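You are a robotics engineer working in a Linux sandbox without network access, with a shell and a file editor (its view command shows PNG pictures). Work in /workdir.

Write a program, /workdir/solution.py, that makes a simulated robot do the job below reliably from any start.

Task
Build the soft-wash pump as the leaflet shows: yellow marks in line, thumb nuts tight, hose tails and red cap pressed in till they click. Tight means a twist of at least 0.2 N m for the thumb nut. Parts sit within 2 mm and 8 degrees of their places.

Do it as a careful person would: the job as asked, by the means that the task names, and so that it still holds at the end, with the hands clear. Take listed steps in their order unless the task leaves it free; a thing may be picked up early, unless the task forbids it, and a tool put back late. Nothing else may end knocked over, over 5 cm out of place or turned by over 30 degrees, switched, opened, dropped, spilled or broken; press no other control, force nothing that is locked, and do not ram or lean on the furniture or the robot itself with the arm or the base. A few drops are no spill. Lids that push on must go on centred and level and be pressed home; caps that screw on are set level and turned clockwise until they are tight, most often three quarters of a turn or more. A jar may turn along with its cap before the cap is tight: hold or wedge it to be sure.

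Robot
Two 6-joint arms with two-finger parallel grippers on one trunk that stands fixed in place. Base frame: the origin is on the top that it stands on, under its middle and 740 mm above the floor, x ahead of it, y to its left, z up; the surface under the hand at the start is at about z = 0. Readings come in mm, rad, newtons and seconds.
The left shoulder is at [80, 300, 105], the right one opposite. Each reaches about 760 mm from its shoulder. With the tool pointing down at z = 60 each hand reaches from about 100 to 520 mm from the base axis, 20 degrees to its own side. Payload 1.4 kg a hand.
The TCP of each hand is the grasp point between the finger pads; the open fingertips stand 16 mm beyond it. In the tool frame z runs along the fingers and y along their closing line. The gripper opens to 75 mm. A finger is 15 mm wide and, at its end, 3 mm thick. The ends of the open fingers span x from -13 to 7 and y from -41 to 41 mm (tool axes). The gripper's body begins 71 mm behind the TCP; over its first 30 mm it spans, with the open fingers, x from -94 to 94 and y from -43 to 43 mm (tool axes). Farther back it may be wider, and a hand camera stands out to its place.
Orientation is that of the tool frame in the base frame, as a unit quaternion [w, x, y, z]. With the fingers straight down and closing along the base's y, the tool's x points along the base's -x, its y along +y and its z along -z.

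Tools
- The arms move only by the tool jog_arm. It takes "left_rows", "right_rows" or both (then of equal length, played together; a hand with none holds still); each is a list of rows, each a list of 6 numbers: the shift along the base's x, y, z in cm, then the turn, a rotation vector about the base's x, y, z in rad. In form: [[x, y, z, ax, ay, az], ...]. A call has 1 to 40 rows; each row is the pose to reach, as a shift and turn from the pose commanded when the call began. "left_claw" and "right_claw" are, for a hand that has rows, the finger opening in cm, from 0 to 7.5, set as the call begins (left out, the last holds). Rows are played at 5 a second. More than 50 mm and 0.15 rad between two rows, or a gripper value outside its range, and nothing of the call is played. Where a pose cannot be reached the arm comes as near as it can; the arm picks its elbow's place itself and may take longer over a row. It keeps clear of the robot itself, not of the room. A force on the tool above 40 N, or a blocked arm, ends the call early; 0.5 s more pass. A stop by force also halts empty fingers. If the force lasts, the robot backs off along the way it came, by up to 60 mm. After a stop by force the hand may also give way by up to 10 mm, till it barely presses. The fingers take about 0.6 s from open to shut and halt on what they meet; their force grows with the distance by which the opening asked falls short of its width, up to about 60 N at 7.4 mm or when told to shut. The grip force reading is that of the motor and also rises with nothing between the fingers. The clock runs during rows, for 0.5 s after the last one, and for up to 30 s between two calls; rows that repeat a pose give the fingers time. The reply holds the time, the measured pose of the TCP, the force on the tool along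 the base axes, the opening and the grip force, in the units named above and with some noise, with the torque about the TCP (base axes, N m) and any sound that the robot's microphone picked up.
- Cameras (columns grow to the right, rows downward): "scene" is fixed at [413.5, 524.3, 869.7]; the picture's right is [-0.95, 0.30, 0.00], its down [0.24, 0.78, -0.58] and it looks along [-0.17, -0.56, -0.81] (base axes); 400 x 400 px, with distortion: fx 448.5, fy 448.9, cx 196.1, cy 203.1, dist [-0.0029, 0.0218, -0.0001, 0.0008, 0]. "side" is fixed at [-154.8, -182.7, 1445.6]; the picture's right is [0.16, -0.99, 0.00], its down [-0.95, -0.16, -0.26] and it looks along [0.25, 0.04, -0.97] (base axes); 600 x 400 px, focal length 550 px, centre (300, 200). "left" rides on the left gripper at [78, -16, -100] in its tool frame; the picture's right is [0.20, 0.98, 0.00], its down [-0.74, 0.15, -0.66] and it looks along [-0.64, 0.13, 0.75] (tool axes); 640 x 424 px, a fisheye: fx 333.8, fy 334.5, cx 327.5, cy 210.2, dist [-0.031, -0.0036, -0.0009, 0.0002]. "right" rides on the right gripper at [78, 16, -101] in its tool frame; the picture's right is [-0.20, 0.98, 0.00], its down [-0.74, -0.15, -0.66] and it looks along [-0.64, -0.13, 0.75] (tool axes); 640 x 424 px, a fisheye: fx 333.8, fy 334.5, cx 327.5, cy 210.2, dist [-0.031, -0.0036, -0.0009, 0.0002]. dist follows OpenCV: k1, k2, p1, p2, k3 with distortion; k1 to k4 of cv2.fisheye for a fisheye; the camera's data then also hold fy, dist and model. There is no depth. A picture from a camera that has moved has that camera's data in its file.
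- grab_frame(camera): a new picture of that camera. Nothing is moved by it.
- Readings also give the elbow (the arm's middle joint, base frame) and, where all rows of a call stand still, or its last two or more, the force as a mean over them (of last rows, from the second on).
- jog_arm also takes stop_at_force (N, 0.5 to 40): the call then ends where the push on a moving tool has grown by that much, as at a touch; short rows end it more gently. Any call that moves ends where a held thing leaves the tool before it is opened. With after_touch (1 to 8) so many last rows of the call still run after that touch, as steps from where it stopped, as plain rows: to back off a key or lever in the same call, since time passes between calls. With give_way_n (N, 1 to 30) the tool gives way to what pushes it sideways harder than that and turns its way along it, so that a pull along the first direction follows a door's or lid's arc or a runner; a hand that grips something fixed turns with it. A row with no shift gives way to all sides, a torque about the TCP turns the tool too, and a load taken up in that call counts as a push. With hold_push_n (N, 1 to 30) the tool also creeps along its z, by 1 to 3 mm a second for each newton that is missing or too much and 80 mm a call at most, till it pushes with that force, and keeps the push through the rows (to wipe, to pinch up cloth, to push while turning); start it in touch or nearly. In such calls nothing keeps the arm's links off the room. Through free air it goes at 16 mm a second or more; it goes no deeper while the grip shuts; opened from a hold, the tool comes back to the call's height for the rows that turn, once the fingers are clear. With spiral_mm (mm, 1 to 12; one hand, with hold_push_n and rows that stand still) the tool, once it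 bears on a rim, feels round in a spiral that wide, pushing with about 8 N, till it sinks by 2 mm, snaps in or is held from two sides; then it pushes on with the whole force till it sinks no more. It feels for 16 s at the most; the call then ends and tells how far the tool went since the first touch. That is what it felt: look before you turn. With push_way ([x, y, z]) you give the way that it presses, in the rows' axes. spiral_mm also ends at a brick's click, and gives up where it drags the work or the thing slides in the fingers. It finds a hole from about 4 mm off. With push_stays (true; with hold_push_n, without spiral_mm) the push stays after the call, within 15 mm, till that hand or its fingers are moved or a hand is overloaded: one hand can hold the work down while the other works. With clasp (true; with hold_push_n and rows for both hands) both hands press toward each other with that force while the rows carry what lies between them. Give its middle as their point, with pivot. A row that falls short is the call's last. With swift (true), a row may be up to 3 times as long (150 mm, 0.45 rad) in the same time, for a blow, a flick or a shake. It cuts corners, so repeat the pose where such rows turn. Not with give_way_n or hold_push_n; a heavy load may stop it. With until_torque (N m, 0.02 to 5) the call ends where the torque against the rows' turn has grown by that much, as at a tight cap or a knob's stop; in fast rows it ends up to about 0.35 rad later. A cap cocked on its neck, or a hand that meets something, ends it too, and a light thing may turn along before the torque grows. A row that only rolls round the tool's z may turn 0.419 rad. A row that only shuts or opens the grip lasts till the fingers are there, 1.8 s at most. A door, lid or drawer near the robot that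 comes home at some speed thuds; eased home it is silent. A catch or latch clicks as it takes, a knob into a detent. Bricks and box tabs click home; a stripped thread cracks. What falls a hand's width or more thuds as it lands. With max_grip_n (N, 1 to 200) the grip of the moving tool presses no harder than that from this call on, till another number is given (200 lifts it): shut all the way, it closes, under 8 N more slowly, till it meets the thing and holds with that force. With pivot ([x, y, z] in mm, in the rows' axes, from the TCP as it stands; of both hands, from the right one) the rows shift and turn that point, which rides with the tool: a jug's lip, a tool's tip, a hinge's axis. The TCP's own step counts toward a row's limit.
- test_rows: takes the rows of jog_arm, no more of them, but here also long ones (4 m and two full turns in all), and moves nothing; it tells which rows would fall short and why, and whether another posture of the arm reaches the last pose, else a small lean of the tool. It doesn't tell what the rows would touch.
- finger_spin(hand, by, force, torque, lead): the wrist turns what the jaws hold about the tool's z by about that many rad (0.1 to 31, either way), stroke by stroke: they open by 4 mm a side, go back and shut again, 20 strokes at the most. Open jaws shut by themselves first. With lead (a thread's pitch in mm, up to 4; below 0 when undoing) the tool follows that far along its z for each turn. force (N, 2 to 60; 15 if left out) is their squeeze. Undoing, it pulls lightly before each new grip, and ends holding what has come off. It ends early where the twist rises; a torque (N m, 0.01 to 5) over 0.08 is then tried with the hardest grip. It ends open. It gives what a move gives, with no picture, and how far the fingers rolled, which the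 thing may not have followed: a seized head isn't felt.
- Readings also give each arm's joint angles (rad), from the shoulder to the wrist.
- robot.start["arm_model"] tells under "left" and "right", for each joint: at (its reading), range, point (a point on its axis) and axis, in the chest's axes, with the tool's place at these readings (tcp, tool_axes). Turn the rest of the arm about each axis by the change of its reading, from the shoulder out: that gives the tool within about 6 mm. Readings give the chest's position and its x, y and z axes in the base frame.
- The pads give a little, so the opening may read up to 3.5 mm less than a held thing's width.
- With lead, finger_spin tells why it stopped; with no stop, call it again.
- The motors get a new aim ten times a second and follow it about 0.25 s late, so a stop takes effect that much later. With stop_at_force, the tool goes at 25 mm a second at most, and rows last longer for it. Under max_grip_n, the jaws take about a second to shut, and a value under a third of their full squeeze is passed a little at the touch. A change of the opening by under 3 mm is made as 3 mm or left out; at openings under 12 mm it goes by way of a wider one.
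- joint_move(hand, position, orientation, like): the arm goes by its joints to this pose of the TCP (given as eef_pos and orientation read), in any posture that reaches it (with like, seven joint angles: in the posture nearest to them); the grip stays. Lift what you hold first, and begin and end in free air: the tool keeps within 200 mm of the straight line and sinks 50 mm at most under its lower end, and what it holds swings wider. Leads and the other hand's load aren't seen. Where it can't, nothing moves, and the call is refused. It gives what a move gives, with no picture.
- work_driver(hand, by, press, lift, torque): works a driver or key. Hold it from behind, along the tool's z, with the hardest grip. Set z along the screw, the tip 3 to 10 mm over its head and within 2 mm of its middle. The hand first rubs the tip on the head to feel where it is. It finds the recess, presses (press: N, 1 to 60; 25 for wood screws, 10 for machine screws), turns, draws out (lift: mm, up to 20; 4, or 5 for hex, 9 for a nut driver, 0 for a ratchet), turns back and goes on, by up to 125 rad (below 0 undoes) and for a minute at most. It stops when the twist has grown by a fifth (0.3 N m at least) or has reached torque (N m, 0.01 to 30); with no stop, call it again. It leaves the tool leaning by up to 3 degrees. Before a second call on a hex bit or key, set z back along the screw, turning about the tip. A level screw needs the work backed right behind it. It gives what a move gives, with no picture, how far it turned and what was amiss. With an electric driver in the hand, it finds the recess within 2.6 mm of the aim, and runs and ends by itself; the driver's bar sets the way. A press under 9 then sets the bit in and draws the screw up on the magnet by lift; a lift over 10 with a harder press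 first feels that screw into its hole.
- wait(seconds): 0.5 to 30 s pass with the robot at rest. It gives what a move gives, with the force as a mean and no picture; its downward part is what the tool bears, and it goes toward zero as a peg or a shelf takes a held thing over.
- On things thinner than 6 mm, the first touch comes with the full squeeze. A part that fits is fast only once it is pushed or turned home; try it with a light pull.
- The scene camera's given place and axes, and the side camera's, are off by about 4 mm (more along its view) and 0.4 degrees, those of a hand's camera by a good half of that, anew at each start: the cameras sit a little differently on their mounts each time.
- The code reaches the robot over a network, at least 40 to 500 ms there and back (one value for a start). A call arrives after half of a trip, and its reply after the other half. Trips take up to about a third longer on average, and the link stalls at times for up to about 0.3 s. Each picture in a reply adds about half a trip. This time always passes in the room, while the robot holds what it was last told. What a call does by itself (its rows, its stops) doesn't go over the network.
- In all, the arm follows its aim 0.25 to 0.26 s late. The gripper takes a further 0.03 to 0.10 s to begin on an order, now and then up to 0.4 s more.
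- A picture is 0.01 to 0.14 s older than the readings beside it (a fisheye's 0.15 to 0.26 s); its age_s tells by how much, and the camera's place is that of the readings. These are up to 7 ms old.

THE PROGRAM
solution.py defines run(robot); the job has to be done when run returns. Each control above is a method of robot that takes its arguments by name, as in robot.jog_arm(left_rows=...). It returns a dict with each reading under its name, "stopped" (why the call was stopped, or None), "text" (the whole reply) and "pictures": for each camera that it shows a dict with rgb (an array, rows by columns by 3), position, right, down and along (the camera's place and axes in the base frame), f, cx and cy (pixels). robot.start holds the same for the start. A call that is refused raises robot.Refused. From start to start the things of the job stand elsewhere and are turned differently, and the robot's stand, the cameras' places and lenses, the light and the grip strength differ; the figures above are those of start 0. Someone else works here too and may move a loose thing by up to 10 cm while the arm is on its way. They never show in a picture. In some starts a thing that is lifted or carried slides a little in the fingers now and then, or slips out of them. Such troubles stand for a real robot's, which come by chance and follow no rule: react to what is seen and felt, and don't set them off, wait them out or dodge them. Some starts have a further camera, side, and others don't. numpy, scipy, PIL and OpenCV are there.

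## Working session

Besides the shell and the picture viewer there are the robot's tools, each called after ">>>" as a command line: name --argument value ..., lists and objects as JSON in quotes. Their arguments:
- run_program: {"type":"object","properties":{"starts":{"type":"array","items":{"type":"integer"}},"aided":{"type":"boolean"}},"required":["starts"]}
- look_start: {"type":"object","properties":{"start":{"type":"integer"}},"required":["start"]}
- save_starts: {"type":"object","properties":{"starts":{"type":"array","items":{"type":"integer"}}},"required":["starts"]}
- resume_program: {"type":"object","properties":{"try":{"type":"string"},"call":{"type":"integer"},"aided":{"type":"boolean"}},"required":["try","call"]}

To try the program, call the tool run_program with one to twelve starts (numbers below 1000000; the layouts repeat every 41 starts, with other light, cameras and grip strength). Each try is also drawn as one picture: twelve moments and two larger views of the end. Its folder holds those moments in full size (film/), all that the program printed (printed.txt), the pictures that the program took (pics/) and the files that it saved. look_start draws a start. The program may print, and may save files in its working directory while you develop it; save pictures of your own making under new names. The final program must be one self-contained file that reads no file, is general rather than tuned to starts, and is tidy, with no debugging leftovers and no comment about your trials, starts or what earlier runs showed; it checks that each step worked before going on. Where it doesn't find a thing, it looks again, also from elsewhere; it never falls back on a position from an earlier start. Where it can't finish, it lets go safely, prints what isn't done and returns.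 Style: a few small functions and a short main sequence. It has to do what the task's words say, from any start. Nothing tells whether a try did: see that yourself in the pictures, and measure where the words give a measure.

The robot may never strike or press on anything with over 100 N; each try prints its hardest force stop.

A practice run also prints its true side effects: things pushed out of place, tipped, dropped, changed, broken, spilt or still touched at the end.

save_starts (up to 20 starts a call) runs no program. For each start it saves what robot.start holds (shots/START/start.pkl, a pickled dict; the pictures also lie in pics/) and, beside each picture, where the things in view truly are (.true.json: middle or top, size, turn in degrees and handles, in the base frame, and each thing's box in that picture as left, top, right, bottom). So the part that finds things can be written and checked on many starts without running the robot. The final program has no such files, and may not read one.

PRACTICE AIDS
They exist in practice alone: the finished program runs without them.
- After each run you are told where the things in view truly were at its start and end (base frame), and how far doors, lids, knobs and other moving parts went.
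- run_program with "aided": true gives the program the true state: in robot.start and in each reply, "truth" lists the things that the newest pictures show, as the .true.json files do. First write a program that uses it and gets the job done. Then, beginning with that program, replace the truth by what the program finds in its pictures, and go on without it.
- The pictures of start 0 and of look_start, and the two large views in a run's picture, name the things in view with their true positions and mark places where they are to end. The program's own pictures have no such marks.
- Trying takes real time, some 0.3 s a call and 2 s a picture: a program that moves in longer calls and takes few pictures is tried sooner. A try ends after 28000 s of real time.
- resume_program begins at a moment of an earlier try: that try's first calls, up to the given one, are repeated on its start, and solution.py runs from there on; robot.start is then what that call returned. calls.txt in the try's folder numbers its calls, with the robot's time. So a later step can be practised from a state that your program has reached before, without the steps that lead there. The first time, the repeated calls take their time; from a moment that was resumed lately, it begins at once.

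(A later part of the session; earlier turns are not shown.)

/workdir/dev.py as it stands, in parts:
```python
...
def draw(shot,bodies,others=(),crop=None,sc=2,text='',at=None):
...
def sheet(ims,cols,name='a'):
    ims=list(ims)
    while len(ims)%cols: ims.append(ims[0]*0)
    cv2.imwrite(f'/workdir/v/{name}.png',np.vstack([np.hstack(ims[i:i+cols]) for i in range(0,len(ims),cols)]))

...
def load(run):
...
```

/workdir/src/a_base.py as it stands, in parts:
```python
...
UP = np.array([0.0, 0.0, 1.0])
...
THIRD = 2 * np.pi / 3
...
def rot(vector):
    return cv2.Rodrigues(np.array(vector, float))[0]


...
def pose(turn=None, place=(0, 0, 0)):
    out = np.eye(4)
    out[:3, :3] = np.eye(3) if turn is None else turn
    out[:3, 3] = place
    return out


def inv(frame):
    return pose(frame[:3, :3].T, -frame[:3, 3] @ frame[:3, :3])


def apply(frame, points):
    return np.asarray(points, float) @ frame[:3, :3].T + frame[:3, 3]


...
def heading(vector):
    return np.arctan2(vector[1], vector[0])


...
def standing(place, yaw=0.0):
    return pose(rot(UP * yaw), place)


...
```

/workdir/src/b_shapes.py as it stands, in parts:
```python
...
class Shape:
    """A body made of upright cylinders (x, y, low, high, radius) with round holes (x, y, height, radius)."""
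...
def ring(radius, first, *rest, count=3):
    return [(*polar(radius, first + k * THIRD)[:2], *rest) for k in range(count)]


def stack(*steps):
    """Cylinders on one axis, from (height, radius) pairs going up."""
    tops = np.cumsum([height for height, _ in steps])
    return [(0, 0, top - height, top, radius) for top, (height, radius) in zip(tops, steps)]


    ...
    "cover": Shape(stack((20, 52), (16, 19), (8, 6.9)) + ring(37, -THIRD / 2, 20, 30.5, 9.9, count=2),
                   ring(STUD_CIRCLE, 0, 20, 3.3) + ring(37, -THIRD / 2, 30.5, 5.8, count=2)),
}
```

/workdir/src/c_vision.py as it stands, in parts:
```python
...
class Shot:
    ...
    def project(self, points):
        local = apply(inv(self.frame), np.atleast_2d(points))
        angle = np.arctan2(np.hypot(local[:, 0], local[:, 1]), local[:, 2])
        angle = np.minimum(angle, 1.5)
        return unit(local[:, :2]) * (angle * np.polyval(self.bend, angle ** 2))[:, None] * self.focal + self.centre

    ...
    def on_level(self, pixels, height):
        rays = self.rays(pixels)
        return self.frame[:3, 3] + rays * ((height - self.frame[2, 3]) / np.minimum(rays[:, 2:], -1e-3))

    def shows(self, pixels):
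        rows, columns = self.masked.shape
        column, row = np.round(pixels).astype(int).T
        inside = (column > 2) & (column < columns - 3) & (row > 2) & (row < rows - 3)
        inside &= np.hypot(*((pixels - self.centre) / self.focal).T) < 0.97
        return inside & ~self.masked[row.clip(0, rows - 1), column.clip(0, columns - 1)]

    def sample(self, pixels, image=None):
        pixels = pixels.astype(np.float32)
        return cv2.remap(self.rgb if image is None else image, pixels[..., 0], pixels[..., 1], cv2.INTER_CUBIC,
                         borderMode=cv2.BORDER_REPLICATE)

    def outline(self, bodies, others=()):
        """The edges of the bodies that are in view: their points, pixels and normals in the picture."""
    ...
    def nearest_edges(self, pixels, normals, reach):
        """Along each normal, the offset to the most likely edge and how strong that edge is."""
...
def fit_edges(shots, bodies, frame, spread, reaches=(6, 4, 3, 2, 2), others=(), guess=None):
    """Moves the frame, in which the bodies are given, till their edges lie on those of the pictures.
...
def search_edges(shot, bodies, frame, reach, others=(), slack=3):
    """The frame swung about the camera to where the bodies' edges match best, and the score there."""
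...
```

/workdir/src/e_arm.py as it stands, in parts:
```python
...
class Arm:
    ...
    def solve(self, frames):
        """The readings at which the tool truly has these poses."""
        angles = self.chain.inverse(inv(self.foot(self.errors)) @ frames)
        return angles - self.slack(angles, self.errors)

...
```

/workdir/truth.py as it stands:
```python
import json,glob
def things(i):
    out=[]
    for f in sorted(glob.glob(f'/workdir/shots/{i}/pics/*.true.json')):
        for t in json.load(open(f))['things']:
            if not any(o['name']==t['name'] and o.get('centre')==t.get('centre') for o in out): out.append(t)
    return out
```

View /workdir/v/a.png

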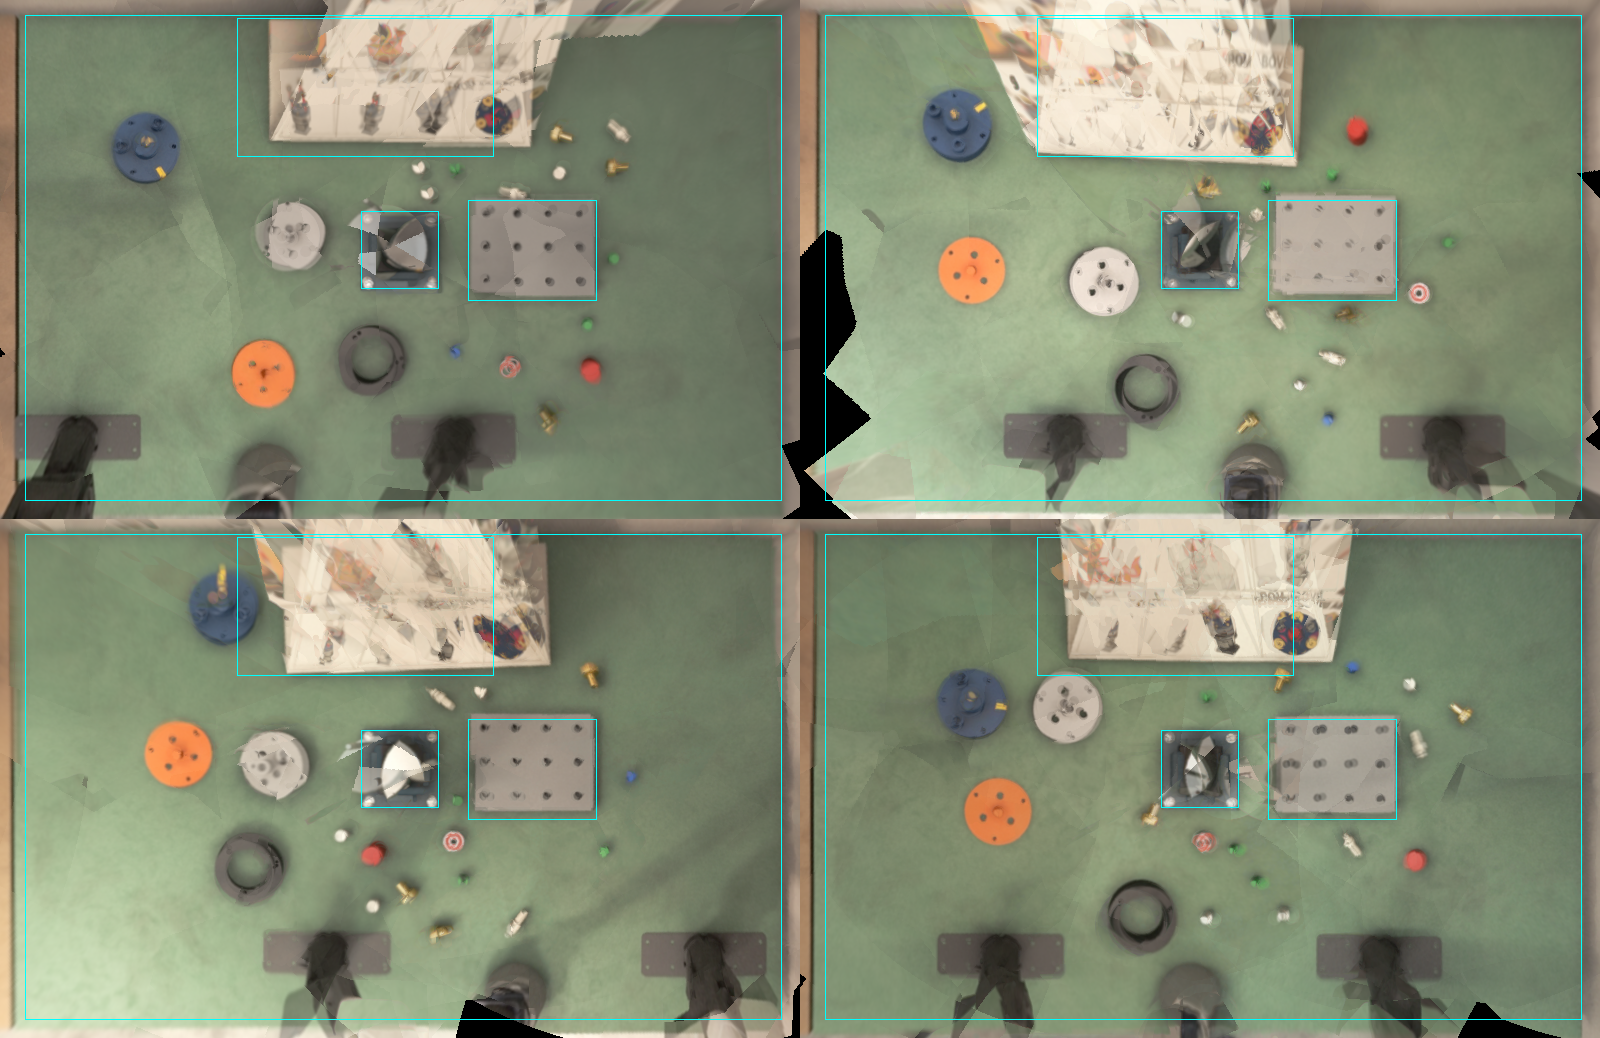

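```bash
cd /workdir && cat > p1.py <<'E'
from dev import *
ims=[]
for s0 in (1,3,4,13):
    arms,S=load(f'012_start{s0}')
    for i in range(len(S)):
        s=S[i]; t=s.e.get('note')
        if not isinstance(t,dict): continue
        ims.append((t['name'],draw(s,[],crop=96,sc=1.66,at=s.project(t['centre'])[0],text=f"{s0}/{i} t{t['tilt']}")))
ims.sort(key=lambda a:a[0]); print(len(ims))
sheet([a[1] for a in ims],10)
E
python3 p1.py 2>/dev/null
```

```text
96
```

View /workdir/v/a.png

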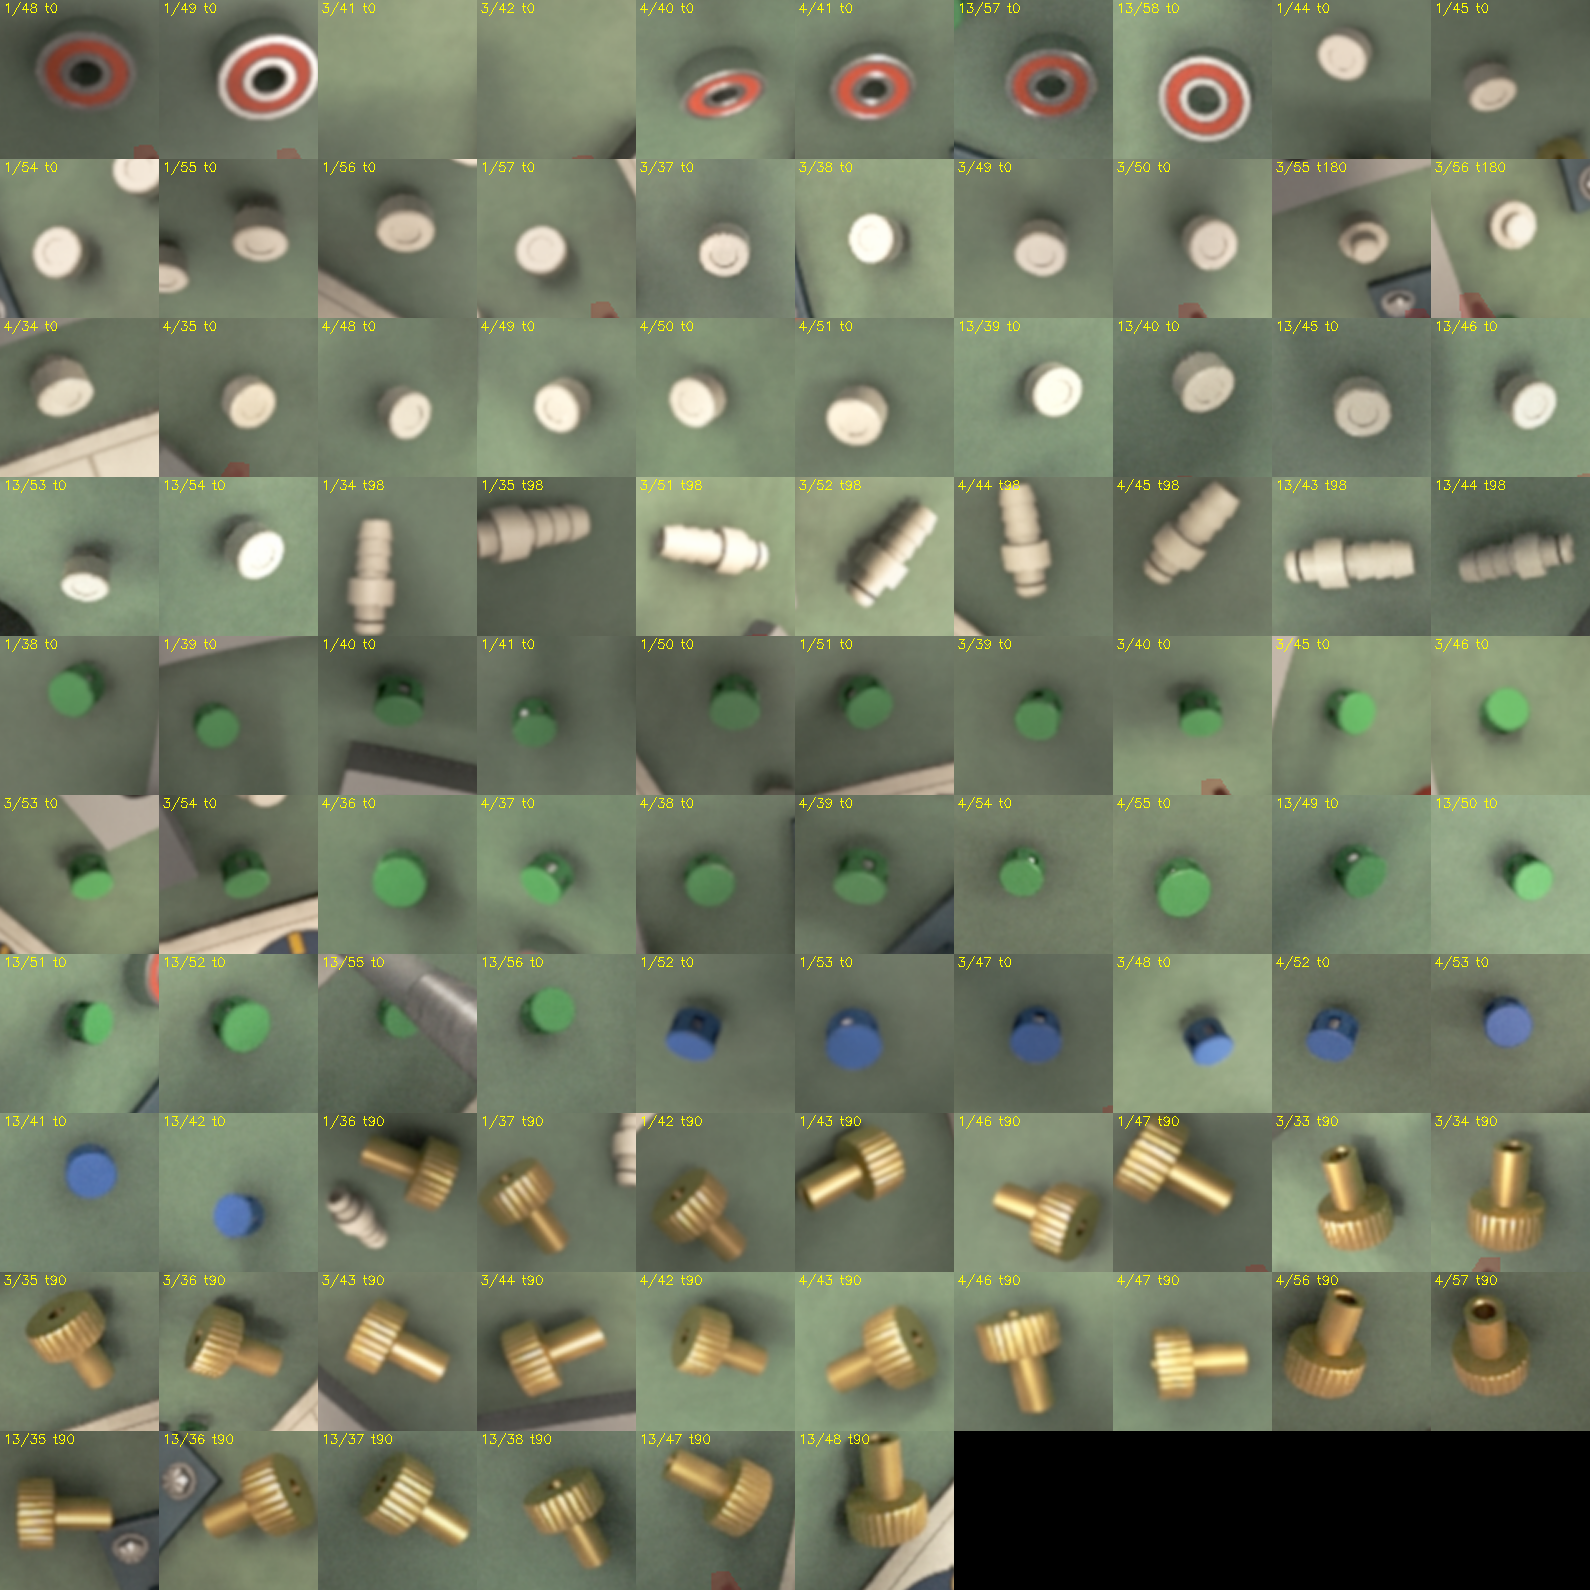

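```bash
cd /workdir && cat > p1.py <<'E'
from dev import *
def feats(s,G):
    P=apply(G,[(x,y,0) for x in range(-330,360,20) for y in range(-580,590,20) if not (x>130 and abs(y)<280) and not (abs(x)<85 and -320<y<70)])
    u=s.project(P); ok=s.shows(u); c=np.log(s.sample(u[ok][None])[0].clip(0)+4); ref=np.median(c,0)
    f=np.log(s.rgb+4)-ref; return np.dstack([f[...,0]-f[...,1],f[...,2]-f[...,1],f.mean(2)]),np.exp(ref)-4,ok.sum()
ims=[];refs=[]
for s0,ii in ((1,(22,28,48,41)),(3,(20,26,55,40)),(4,(21,27,40,38)),(13,(22,28,57,53))):
    arms,S=load(f'012_start{s0}')
    for i in ii:
        s=S[i]; G=s.e['motor'].copy(); G[2,3]=0; f,ref,n=feats(s,G); refs.append(ref.round())
        im=np.dstack([128+f[...,1]*250,128+f[...,2]*60,128+f[...,0]*250]).clip(0,255).astype(np.uint8)
        ims.append(cv2.resize(im,None,fx=.62,fy=.62,interpolation=cv2.INTER_AREA))
print(np.array(refs).T)
sheet(ims,4)
E
python3 p1.py 2>/dev/null
```

```text
[[ 75.  81.  69.  81.  92. 126. 114.  90.  77. 104.  90.  82.  76.  81.  95.  98.]
 [ 86.  91.  79.  90. 105. 145. 132. 104.  85. 123. 103.  95.  93.  93. 117. 118.]
 [ 65.  67.  61.  70.  74. 107.  93.  73.  64.  87.  76.  71.  69.  65.  84.  86.]]
```

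View /workdir/v/a.png

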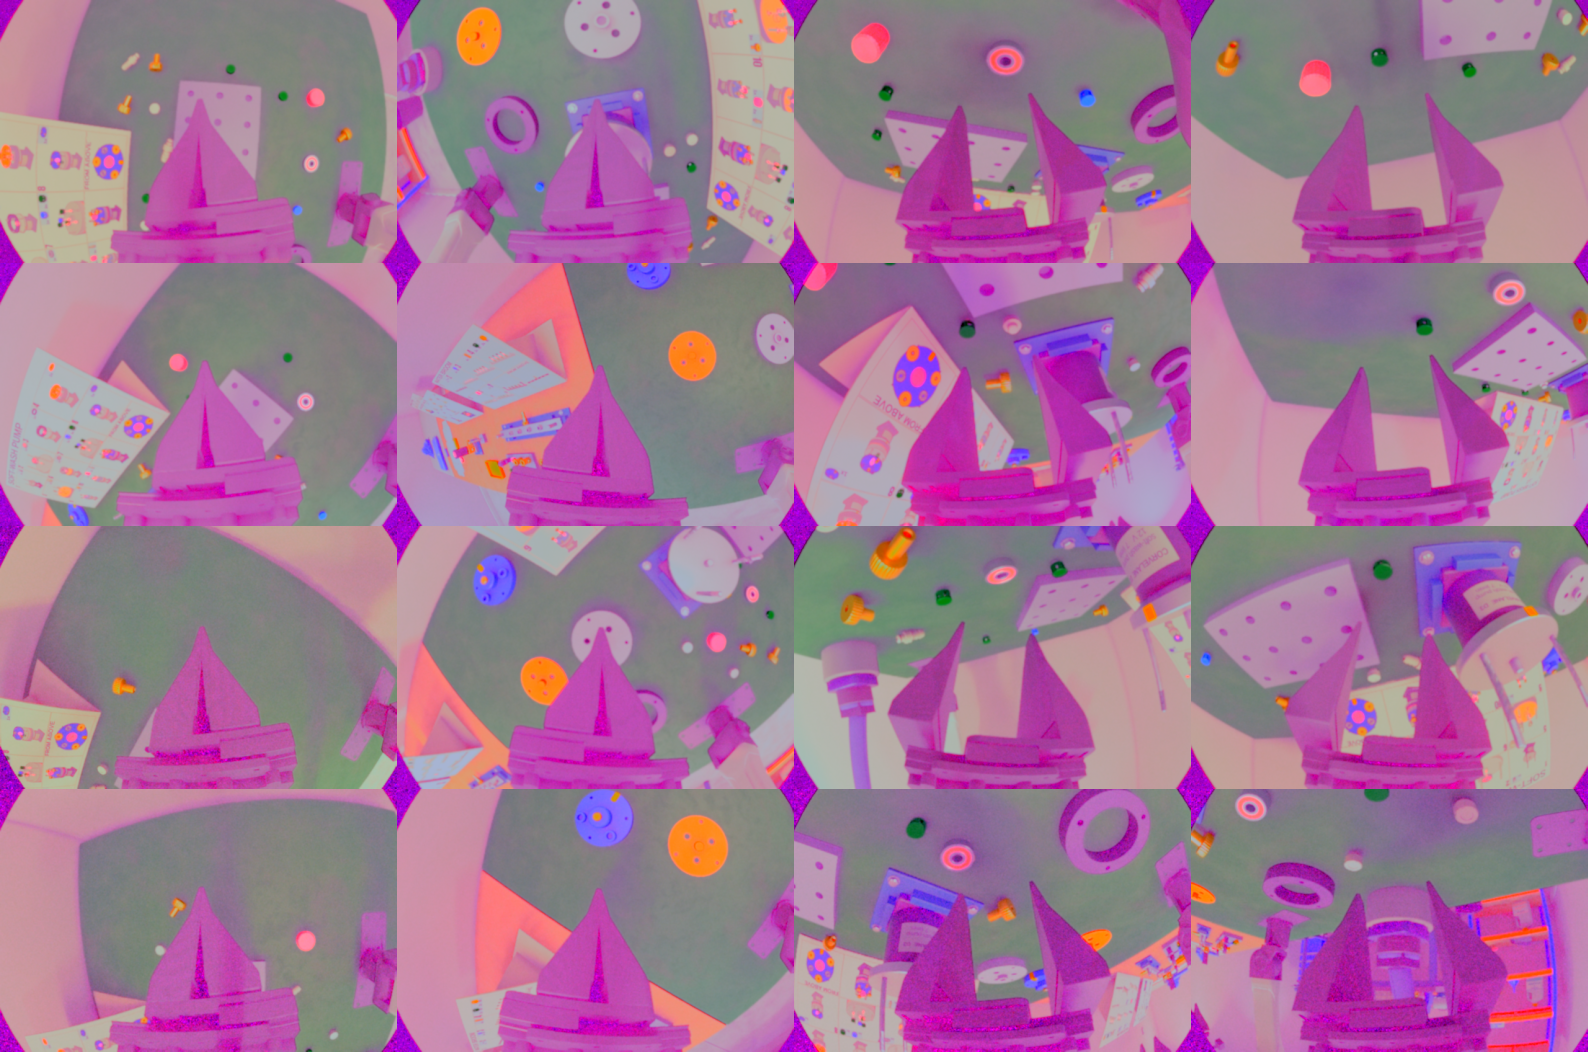

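```bash
cd /workdir && cat > p1.py <<'E'
from dev import *
from truth import things
import collections
def feats(s,G):
    P=apply(G,[(x,y,0) for x in range(-330,360,20) for y in range(-580,590,20) if not (x>130 and abs(y)<280) and not (abs(x)<85 and -320<y<70)])
    u=s.project(P); ok=s.shows(u); c=np.log(s.sample(u[ok][None])[0].clip(0)+4); ref=np.median(c,0)
    f=np.log(s.rgb+4)-ref; F=np.dstack([f[...,0]-f[...,1],f[...,2]-f[...,1],f.mean(2)]); return F,s.sample(u[ok][None],F)[0]
D=collections.defaultdict(list)
CAP={1:(160,-523),3:(543,-163),4:(222,222),13:(205,-358)}
for s0 in (1,3,4,13):
    arms,S=load(f'012_start{s0}'); T=things(s0)+[dict(name='cap',centre=(*CAP[s0],11),size=[30,30,22],tilt=0)]
    for i in range(len(S)):
        s=S[i]
        if not s.e.get('note'): continue
        G=s.e['motor'].copy(); G[2,3]=0; F,m=feats(s,G); D['mat'].append(m)
        u=s.project(apply(G,[(x,y,15) for x in (-40,25) for y in (-165,-215,-265)])); u=u[s.shows(u)]
        if len(u): D['rack'].append(s.sample(u[None],F)[0])
        fg=((np.hypot(F[...,0],F[...,1])>.17)|(F[...,2]>.6))&~s.masked
        n,lab,st,cen=cv2.connectedComponentsWithStats(fg.astype(np.uint8))
        for t in T:
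            u=s.project(t['centre']); d=np.linalg.norm(s.frame[:3,3]-t['centre']); r=t['size'][0]/2*334/d
            if not s.shows(u)[0] or d>520: continue
            k=np.linalg.norm(cen-u,axis=1); k[st[:,4]<r*r]=1e9; j=k.argmin()
            if k[j]<12*334/d and st[j,4]<9*r*r:
                px=F[cv2.erode((lab==j).astype(np.uint8),np.ones((3,3)))>0]
                if len(px): D[t['name']].append(px[np.random.randint(len(px),size=40)])
for k,v in D.items():
    v=np.vstack(v); print(k.ljust(18),len(v),*[np.percentile(v[:,c],(3,15,50,85,97)) for c in range(3)])
im=np.full((900,1300,3),255,np.uint8); col={'mat':(150,200,150),'rack':(200,200,200),'cam bearing':(200,0,200),'drive housing':(0,0,0),'diaphragm plate':(0,128,255),'diaphragm piston':(200,200,0),'inlet valve':(0,160,0),'valve plate':(100,100,100),'outlet valve':(255,0,0),'pump cover':(120,0,0),'thumb nut':(0,200,220),'hose tail':(100,140,0),'cap':(0,0,255)}
im2=im.copy()
for k,v in D.items():
    v=np.vstack(v); v=v[np.random.randint(len(v),size=1200)]
    for a,b,L in v: cv2.circle(im,(int(500+a*400),int(400-b*400)),1,col[k],-1)
for a in np.arange(-1,2.1,.25): cv2.line(im,(int(500+a*400),0),(int(500+a*400),900),(220,220,220)); cv2.line(im,(0,int(400-a*400)),(1300,int(400-a*400)),(220,220,220))
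cv2.imwrite('v/a.png',im)
E
python3 p1.py 2>&1 | tail -20
```

```text
mat                68976 [-0.07 -0.03 -0.    0.18  0.27] [-0.08 -0.02  0.01  0.13  0.24] [-1.29 -0.29  0.    0.19  0.61]
rack               320 [0.16 0.19 0.22 0.24 0.26] [0.13 0.16 0.18 0.23 0.25] [-0.11  0.18  0.36  0.5   0.57]
inlet valve        6280 [-0.68 -0.6  -0.49 -0.36 -0.29] [-0.53 -0.46 -0.37 -0.28 -0.23] [-1.4  -0.95 -0.12  0.08  0.26]
diaphragm piston   5440 [0.11 0.15 0.2  0.23 0.27] [0.05 0.09 0.15 0.25 0.31] [-0.43  0.07  0.77  0.96  1.08]
thumb nut          4880 [0.14 0.21 0.33 0.43 0.49] [-0.65 -0.48 -0.35 -0.15  0.04] [-0.96 -0.59 -0.01  0.5   0.79]
hose tail          1600 [0.1  0.17 0.23 0.26 0.29] [0.03 0.05 0.11 0.2  0.26] [-0.62  0.    0.57  0.82  0.93]
cap                1440 [0.52 0.88 1.29 1.51 1.59] [-0.14 -0.05  0.06  0.13  0.16] [-1.45 -1.08 -0.29  0.02  0.23]
cam bearing        1840 [0.19 0.28 0.63 1.06 1.28] [-0.07  0.04  0.14  0.22  0.27] [-0.58 -0.18  0.11  0.52  0.76]
drive housing      720 [0.16 0.19 0.23 0.24 0.26] [0.16 0.2  0.23 0.26 0.27] [-1.65 -0.7  -0.46 -0.3  -0.15]
valve plate        520 [0.14 0.19 0.21 0.23 0.25] [0.14 0.17 0.2  0.23 0.25] [-0.65 -0.07  0.54  0.68  0.77]
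outlet valve       1800 [-0.42 -0.32 -0.22 -0.13 -0.06] [0.39 0.53 0.76 0.88 0.94] [-1.28 -0.78 -0.09  0.16  0.27]
diaphragm plate    440 [0.57 0.71 0.87 0.94 0.99] [-0.52 -0.48 -0.42 -0.32 -0.17] [-0.32 -0.    0.15  0.25  0.32]
pump cover         320 [-0.23 -0.15 -0.07 -0.02  0.27] [0.03 0.48 0.57 0.62 0.68] [-1.28 -0.88 -0.51 -0.32 -0.19]
```

View /workdir/v/a.png

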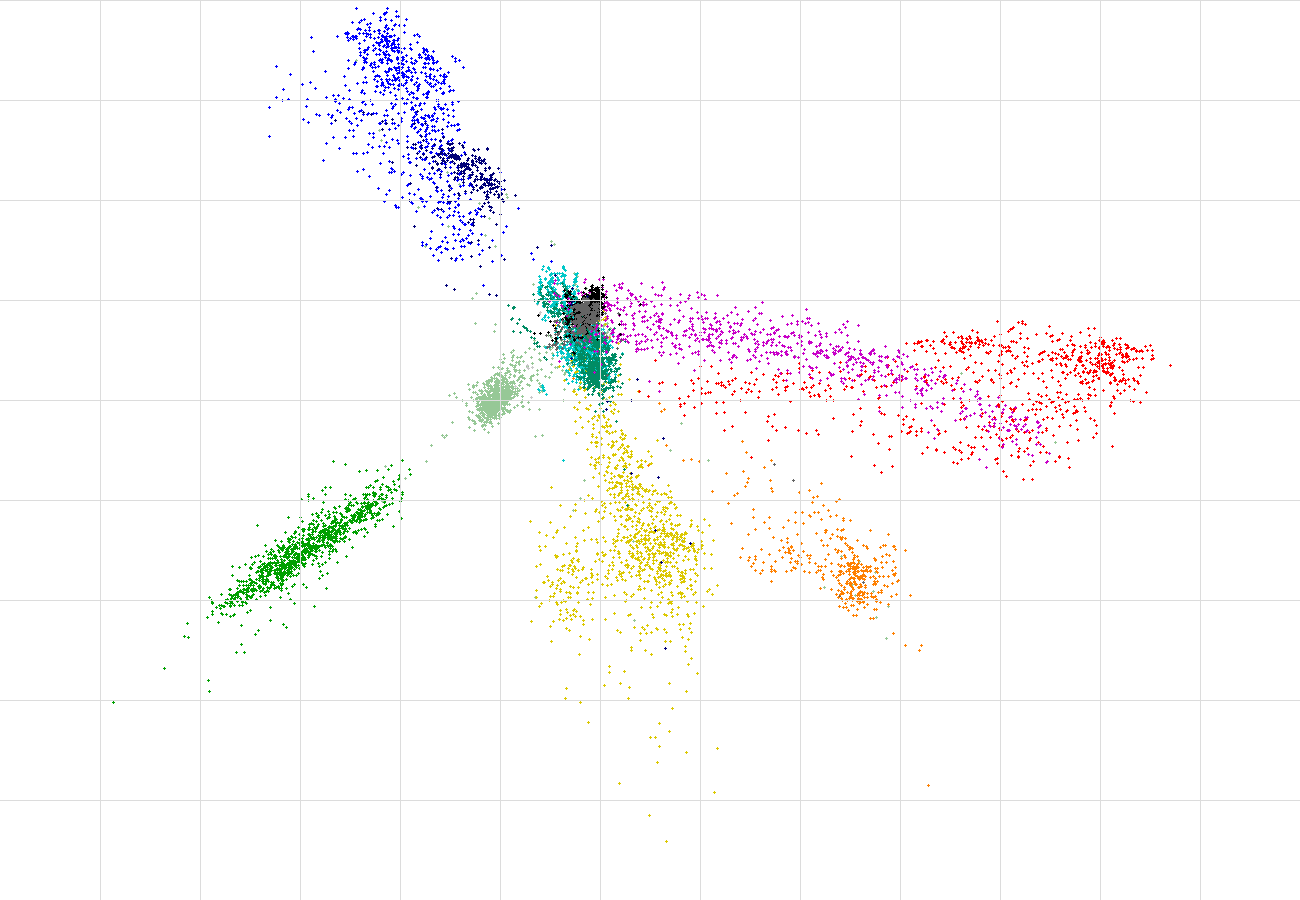

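```bash
cd /workdir && python3 - <<'E'
s=open('/workdir/src/b_shapes.py').read()
s=s.replace('''ring(37, -THIRD / 2, 30.5, 5.8, count=2)),
}''','''ring(37, -THIRD / 2, 30.5, 5.8, count=2)),
    "bearing": Shape(stack((12, 16)), [(0, 0, 12, r) for r in (5.3, 8.5, 13.5)], bore=5.3),
    "piston": Shape(stack((6, 5), (10, 9))),
    "inlet": Shape(stack((6, 5.5), (10, 8))),
    "outlet": Shape(stack((6, 5.5), (10, 8))),
    "nut": Shape(stack((20, 6), (12, 13)), [(0, 0, 0, 3), (0, 0, 32, 3)]),
    "tail": Shape(stack((10, 5), (12, 8.5), (20, 6))),
    "cap": Shape(stack((22, 15))),
}''')
open('/workdir/src/b_shapes.py','w').write(s)
E
cat > fits.py <<'E'
# fits the shapes of the small parts to the close-ups
from dev import *
import collections
PAR={'bearing':([12,16,5.3,8.5,13.5],lambda p:Shape(stack((p[0],p[1])),[(0,0,p[0],r) for r in p[2:]],bore=p[2])),
 'piston':([6,5,9.5,9,5.5],lambda p:Shape(stack((p[0],p[1]),(p[2],p[3]),(16-p[0]-p[2]+.01,p[4])))),
 'inlet':([6,5.5,8,7.5,8],lambda p:Shape(stack((p[0],p[1]),(p[2],p[3]),(16-p[0]-p[2],p[4])))),
 'outlet':([6,5.5,8,7.5,8],lambda p:Shape(stack((p[0],p[1]),(p[2],p[3]),(16-p[0]-p[2],p[4])))),
 'nut':([20,6,12,13,3],lambda p:Shape(stack((p[0],p[1]),(p[2],p[3])),[(0,0,0,p[4]),(0,0,p[0]+p[2],p[4])])),
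 'tail':([10,5,12,8.5,20,6],lambda p:Shape(stack((p[0],p[1]),(p[2],p[3]),(p[4],p[5]))))}
NAME={'cam bearing':'bearing','diaphragm piston':'piston','inlet valve':'inlet','outlet valve':'outlet','thumb nut':'nut','hose tail':'tail'}
def resting(shape,tilt,head,place):
    R=rot(UP*head)@rot([0,tilt,0]); low=(shape.rims@R.T)[:,2].min(); m=R@(UP*shape.height/2)
    return pose(R,(place[0]-m[0],place[1]-m[1],-low))
O=collections.defaultdict(list)
for s0 in (1,3,4,13):
    arms,S=load(f'012_start{s0}')
    for i in range(len(S)):
        s=S[i]; t=s.e.get('note')
        if not isinstance(t,dict): continue
        k=NAME[t['name']]; sh=PAR[k][1](PAR[k][0]); B=[(sh,np.eye(4))]; best=None
        for hd in ([0] if t['tilt'] in(0,180) else np.arange(0,6.28,.35)):
            f,sc=search_edges(s,B,resting(sh,np.radians(t['tilt']),hd,t['centre']),25)
            if best is None or sc>best[1]: best=f,sc
        f=best[0]; f0=resting(sh,np.radians(t['tilt']),heading(f[:3,2]),(0,0)); mid=apply(f,UP*sh.height/2); zm=apply(f0,UP*sh.height/2)[2]
        f=resting(sh,np.radians(t['tilt']),heading(f[:3,2]),s.on_level(s.project(mid),zm)[0])
        fit=fit_edges([s],B,f,[8,8,1.5,.03,.03,.4],(5,4,3,2,2))
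        if fit.share>.4: O[k].append([s,fit.frame,f,f'{s0}/{i}'])
ims=[]
for k,(p,mk) in PAR.items():
    p=np.array(p,float); p0=p.copy()
    for it in range(5):
        sh=mk(p); H=np.eye(len(p))/1.**2; g=(p0-p)/1.**2
        for o in O[k]:
            s,f,f0=o[:3]; fit=fit_edges([s],[(sh,np.eye(4))],f,[8,8,1.5,.03,.03,.4],(3,2,2),guess=f0); o[1]=f=fit.frame
            pts,px,n=s.outline([(sh,f)]); off,stn=s.nearest_edges(px,n,2); w=np.clip((stn-2)/8,0,1)/(1+(off/.7)**2)**2
            sl=np.stack([((s.project(pts+.1*e)-px)*n).sum(1)*10 for e in np.eye(3)],1); Jp=np.c_[sl,np.cross(pts-f[:3,3],sl)]
            loc=apply(inv(f),pts); r=np.hypot(loc[:,0],loc[:,1]); Js=[]
            def rimlist(sh): return np.array([(z,rr) for x,y,lo,hi,rr in sh.solids for z in (lo,hi)]+sorted(set((round(q[2],4),round(np.hypot(q[0],q[1]),4)) for q in sh.rims[sum(2*int(12+2*q[4]) for q in sh.solids):]),key=lambda a:(a[0],a[1])))
            A=rimlist(sh); idx=(np.abs(r[:,None]-A[:,1])*50+np.abs(loc[:,2:]-A[:,0])).argmin(1)
            for j in range(len(p)):
                d=(rimlist(mk(p+np.eye(len(p))[j]*.1))-A)[idx]/.1
                Js.append(((np.c_[loc[:,:2]/r[:,None]*d[:,1:],d[:,0]]@f[:3,:3].T)*sl).sum(1))
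            J=np.c_[Jp,np.array(Js).T]; N=J.T@(J*w[:,None]); b=J.T@(w*off); N[:6,:6]+=np.diag(np.array([8,8,1.5,.03,.03,.4])**-2); Ki=np.linalg.inv(N[:6,:6])
            H+=N[6:,6:]-N[6:,:6]@Ki@N[:6,6:]; g+=b[6:]-N[6:,:6]@Ki@b[:6]
        p=p+np.linalg.solve(H,g)
    print(k,len(O[k]),p,np.sqrt(np.diag(np.linalg.inv(H))),'dz',np.mean([o[1][2,3]-o[2][2,3] for o in O[k]]).round(2))
    ims+=[draw(o[0],[(mk(p),o[1])],crop=84,sc=3,text=o[3]) for o in O[k][::max(1,len(O[k])//6)][:6]]
sheet(ims,6)
E
python3 fits.py
```

```text
bearing 6 [11.35 15.96  5.25  8.28 13.44] [0.21 0.09 0.08 0.08 0.09] dz -0.53
piston 24 [6.72 5.14 8.91 8.88 5.38] [0.14 0.09 0.12 0.03 0.03] dz -0.08
inlet 24 [6.41 5.24 9.51 7.6  7.61] [0.15 0.11 0.15 0.03 0.03] dz 0.08
outlet 8 [6.35 5.33 9.56 7.71 7.73] [0.19 0.16 0.19 0.05 0.05] dz 0.54
nut 23 [20.    5.83 11.85 12.75  3.26] [0.08 0.03 0.06 0.04 0.08] dz -0.29
tail 8 [10.24  5.08 12.12  8.24 19.91  5.84] [0.13 0.08 0.13 0.07 0.16 0.07] dz -0.17
```

View /workdir/v/a.png

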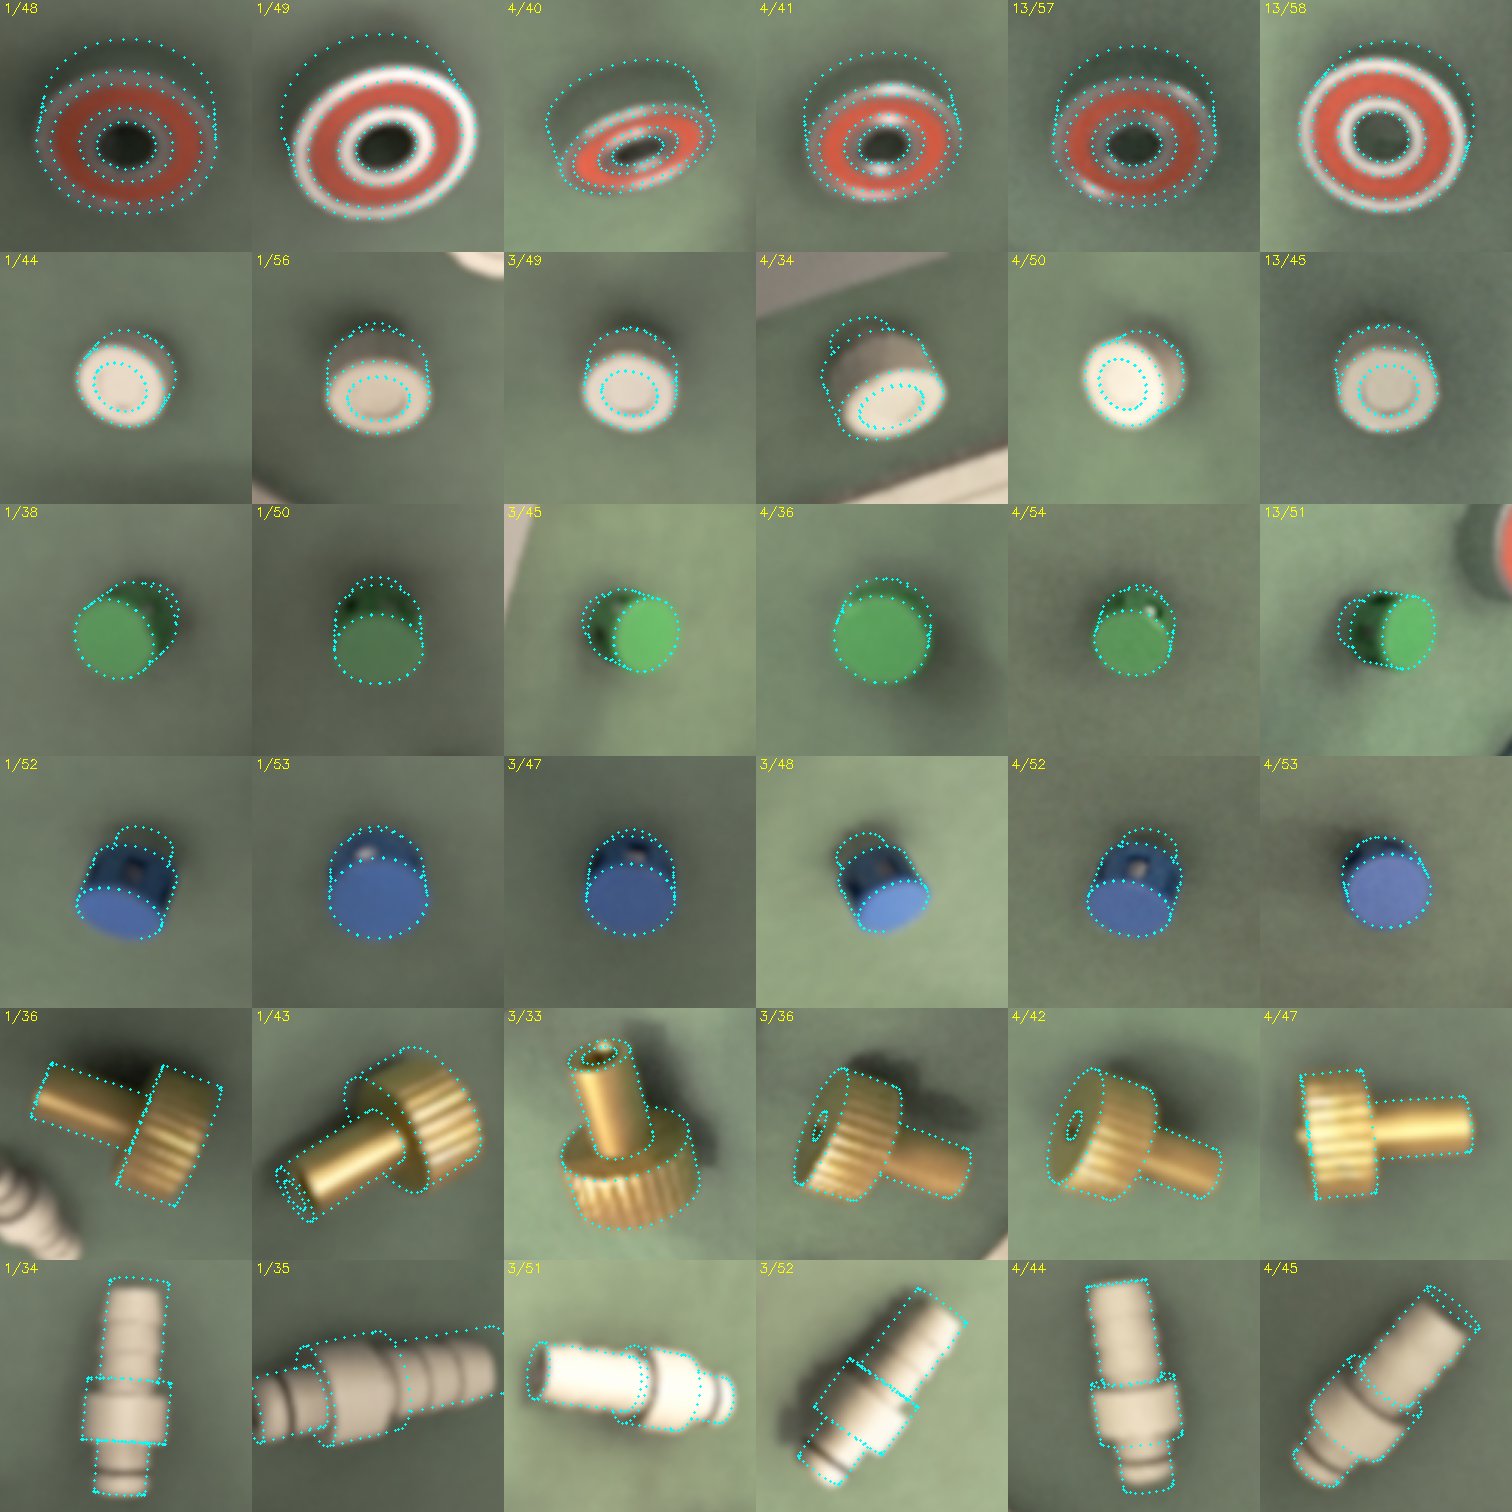

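```bash
cd /workdir && cat > p1.py <<'E'
from dev import *
ims=[]
for s0,(x0,y0,yaw) in ((3,(143,50,-.045)),(13,(176,-2,-.01))):
    arms,S=load(f'012_start{s0}'); c=[]
    W,H,A=418,297,np.radians(65)
    for i in range(len(S)):
        s=S[i]; G=s.e['motor'].copy(); G[2,3]=0; F=G@standing((x0,y0,0),yaw)
        top=np.array([H*np.cos(A),0,H*np.sin(A)]); t=np.linspace(0,1,30)[:,None]
        C=np.array([(0,-W/2,0),(0,W/2,0),top+(0,W/2,0),top-(0,W/2,0)]); P=np.vstack([a+t*(b-a) for a,b in zip(C,np.roll(C,1,0))]+[C[k]+t*(top*(1,1,-1)) for k in(2,3)])
        u=s.project(apply(F,P)); c.append((s.shows(u).sum(),i,u))
    c.sort(key=lambda a:-a[0])
    for n,i,u in c[:3]:
        im=draw(S[i],[],sc=1.2,text=f'{s0}/{i}')
        for p in u*1.2: cv2.circle(im,tuple(p.round().astype(int)),1,(255,0,255),-1)
        ims.append(im)
sheet(ims,2)
E
python3 p1.py 2>&1 | tail -20
```

```text
(no output)
```

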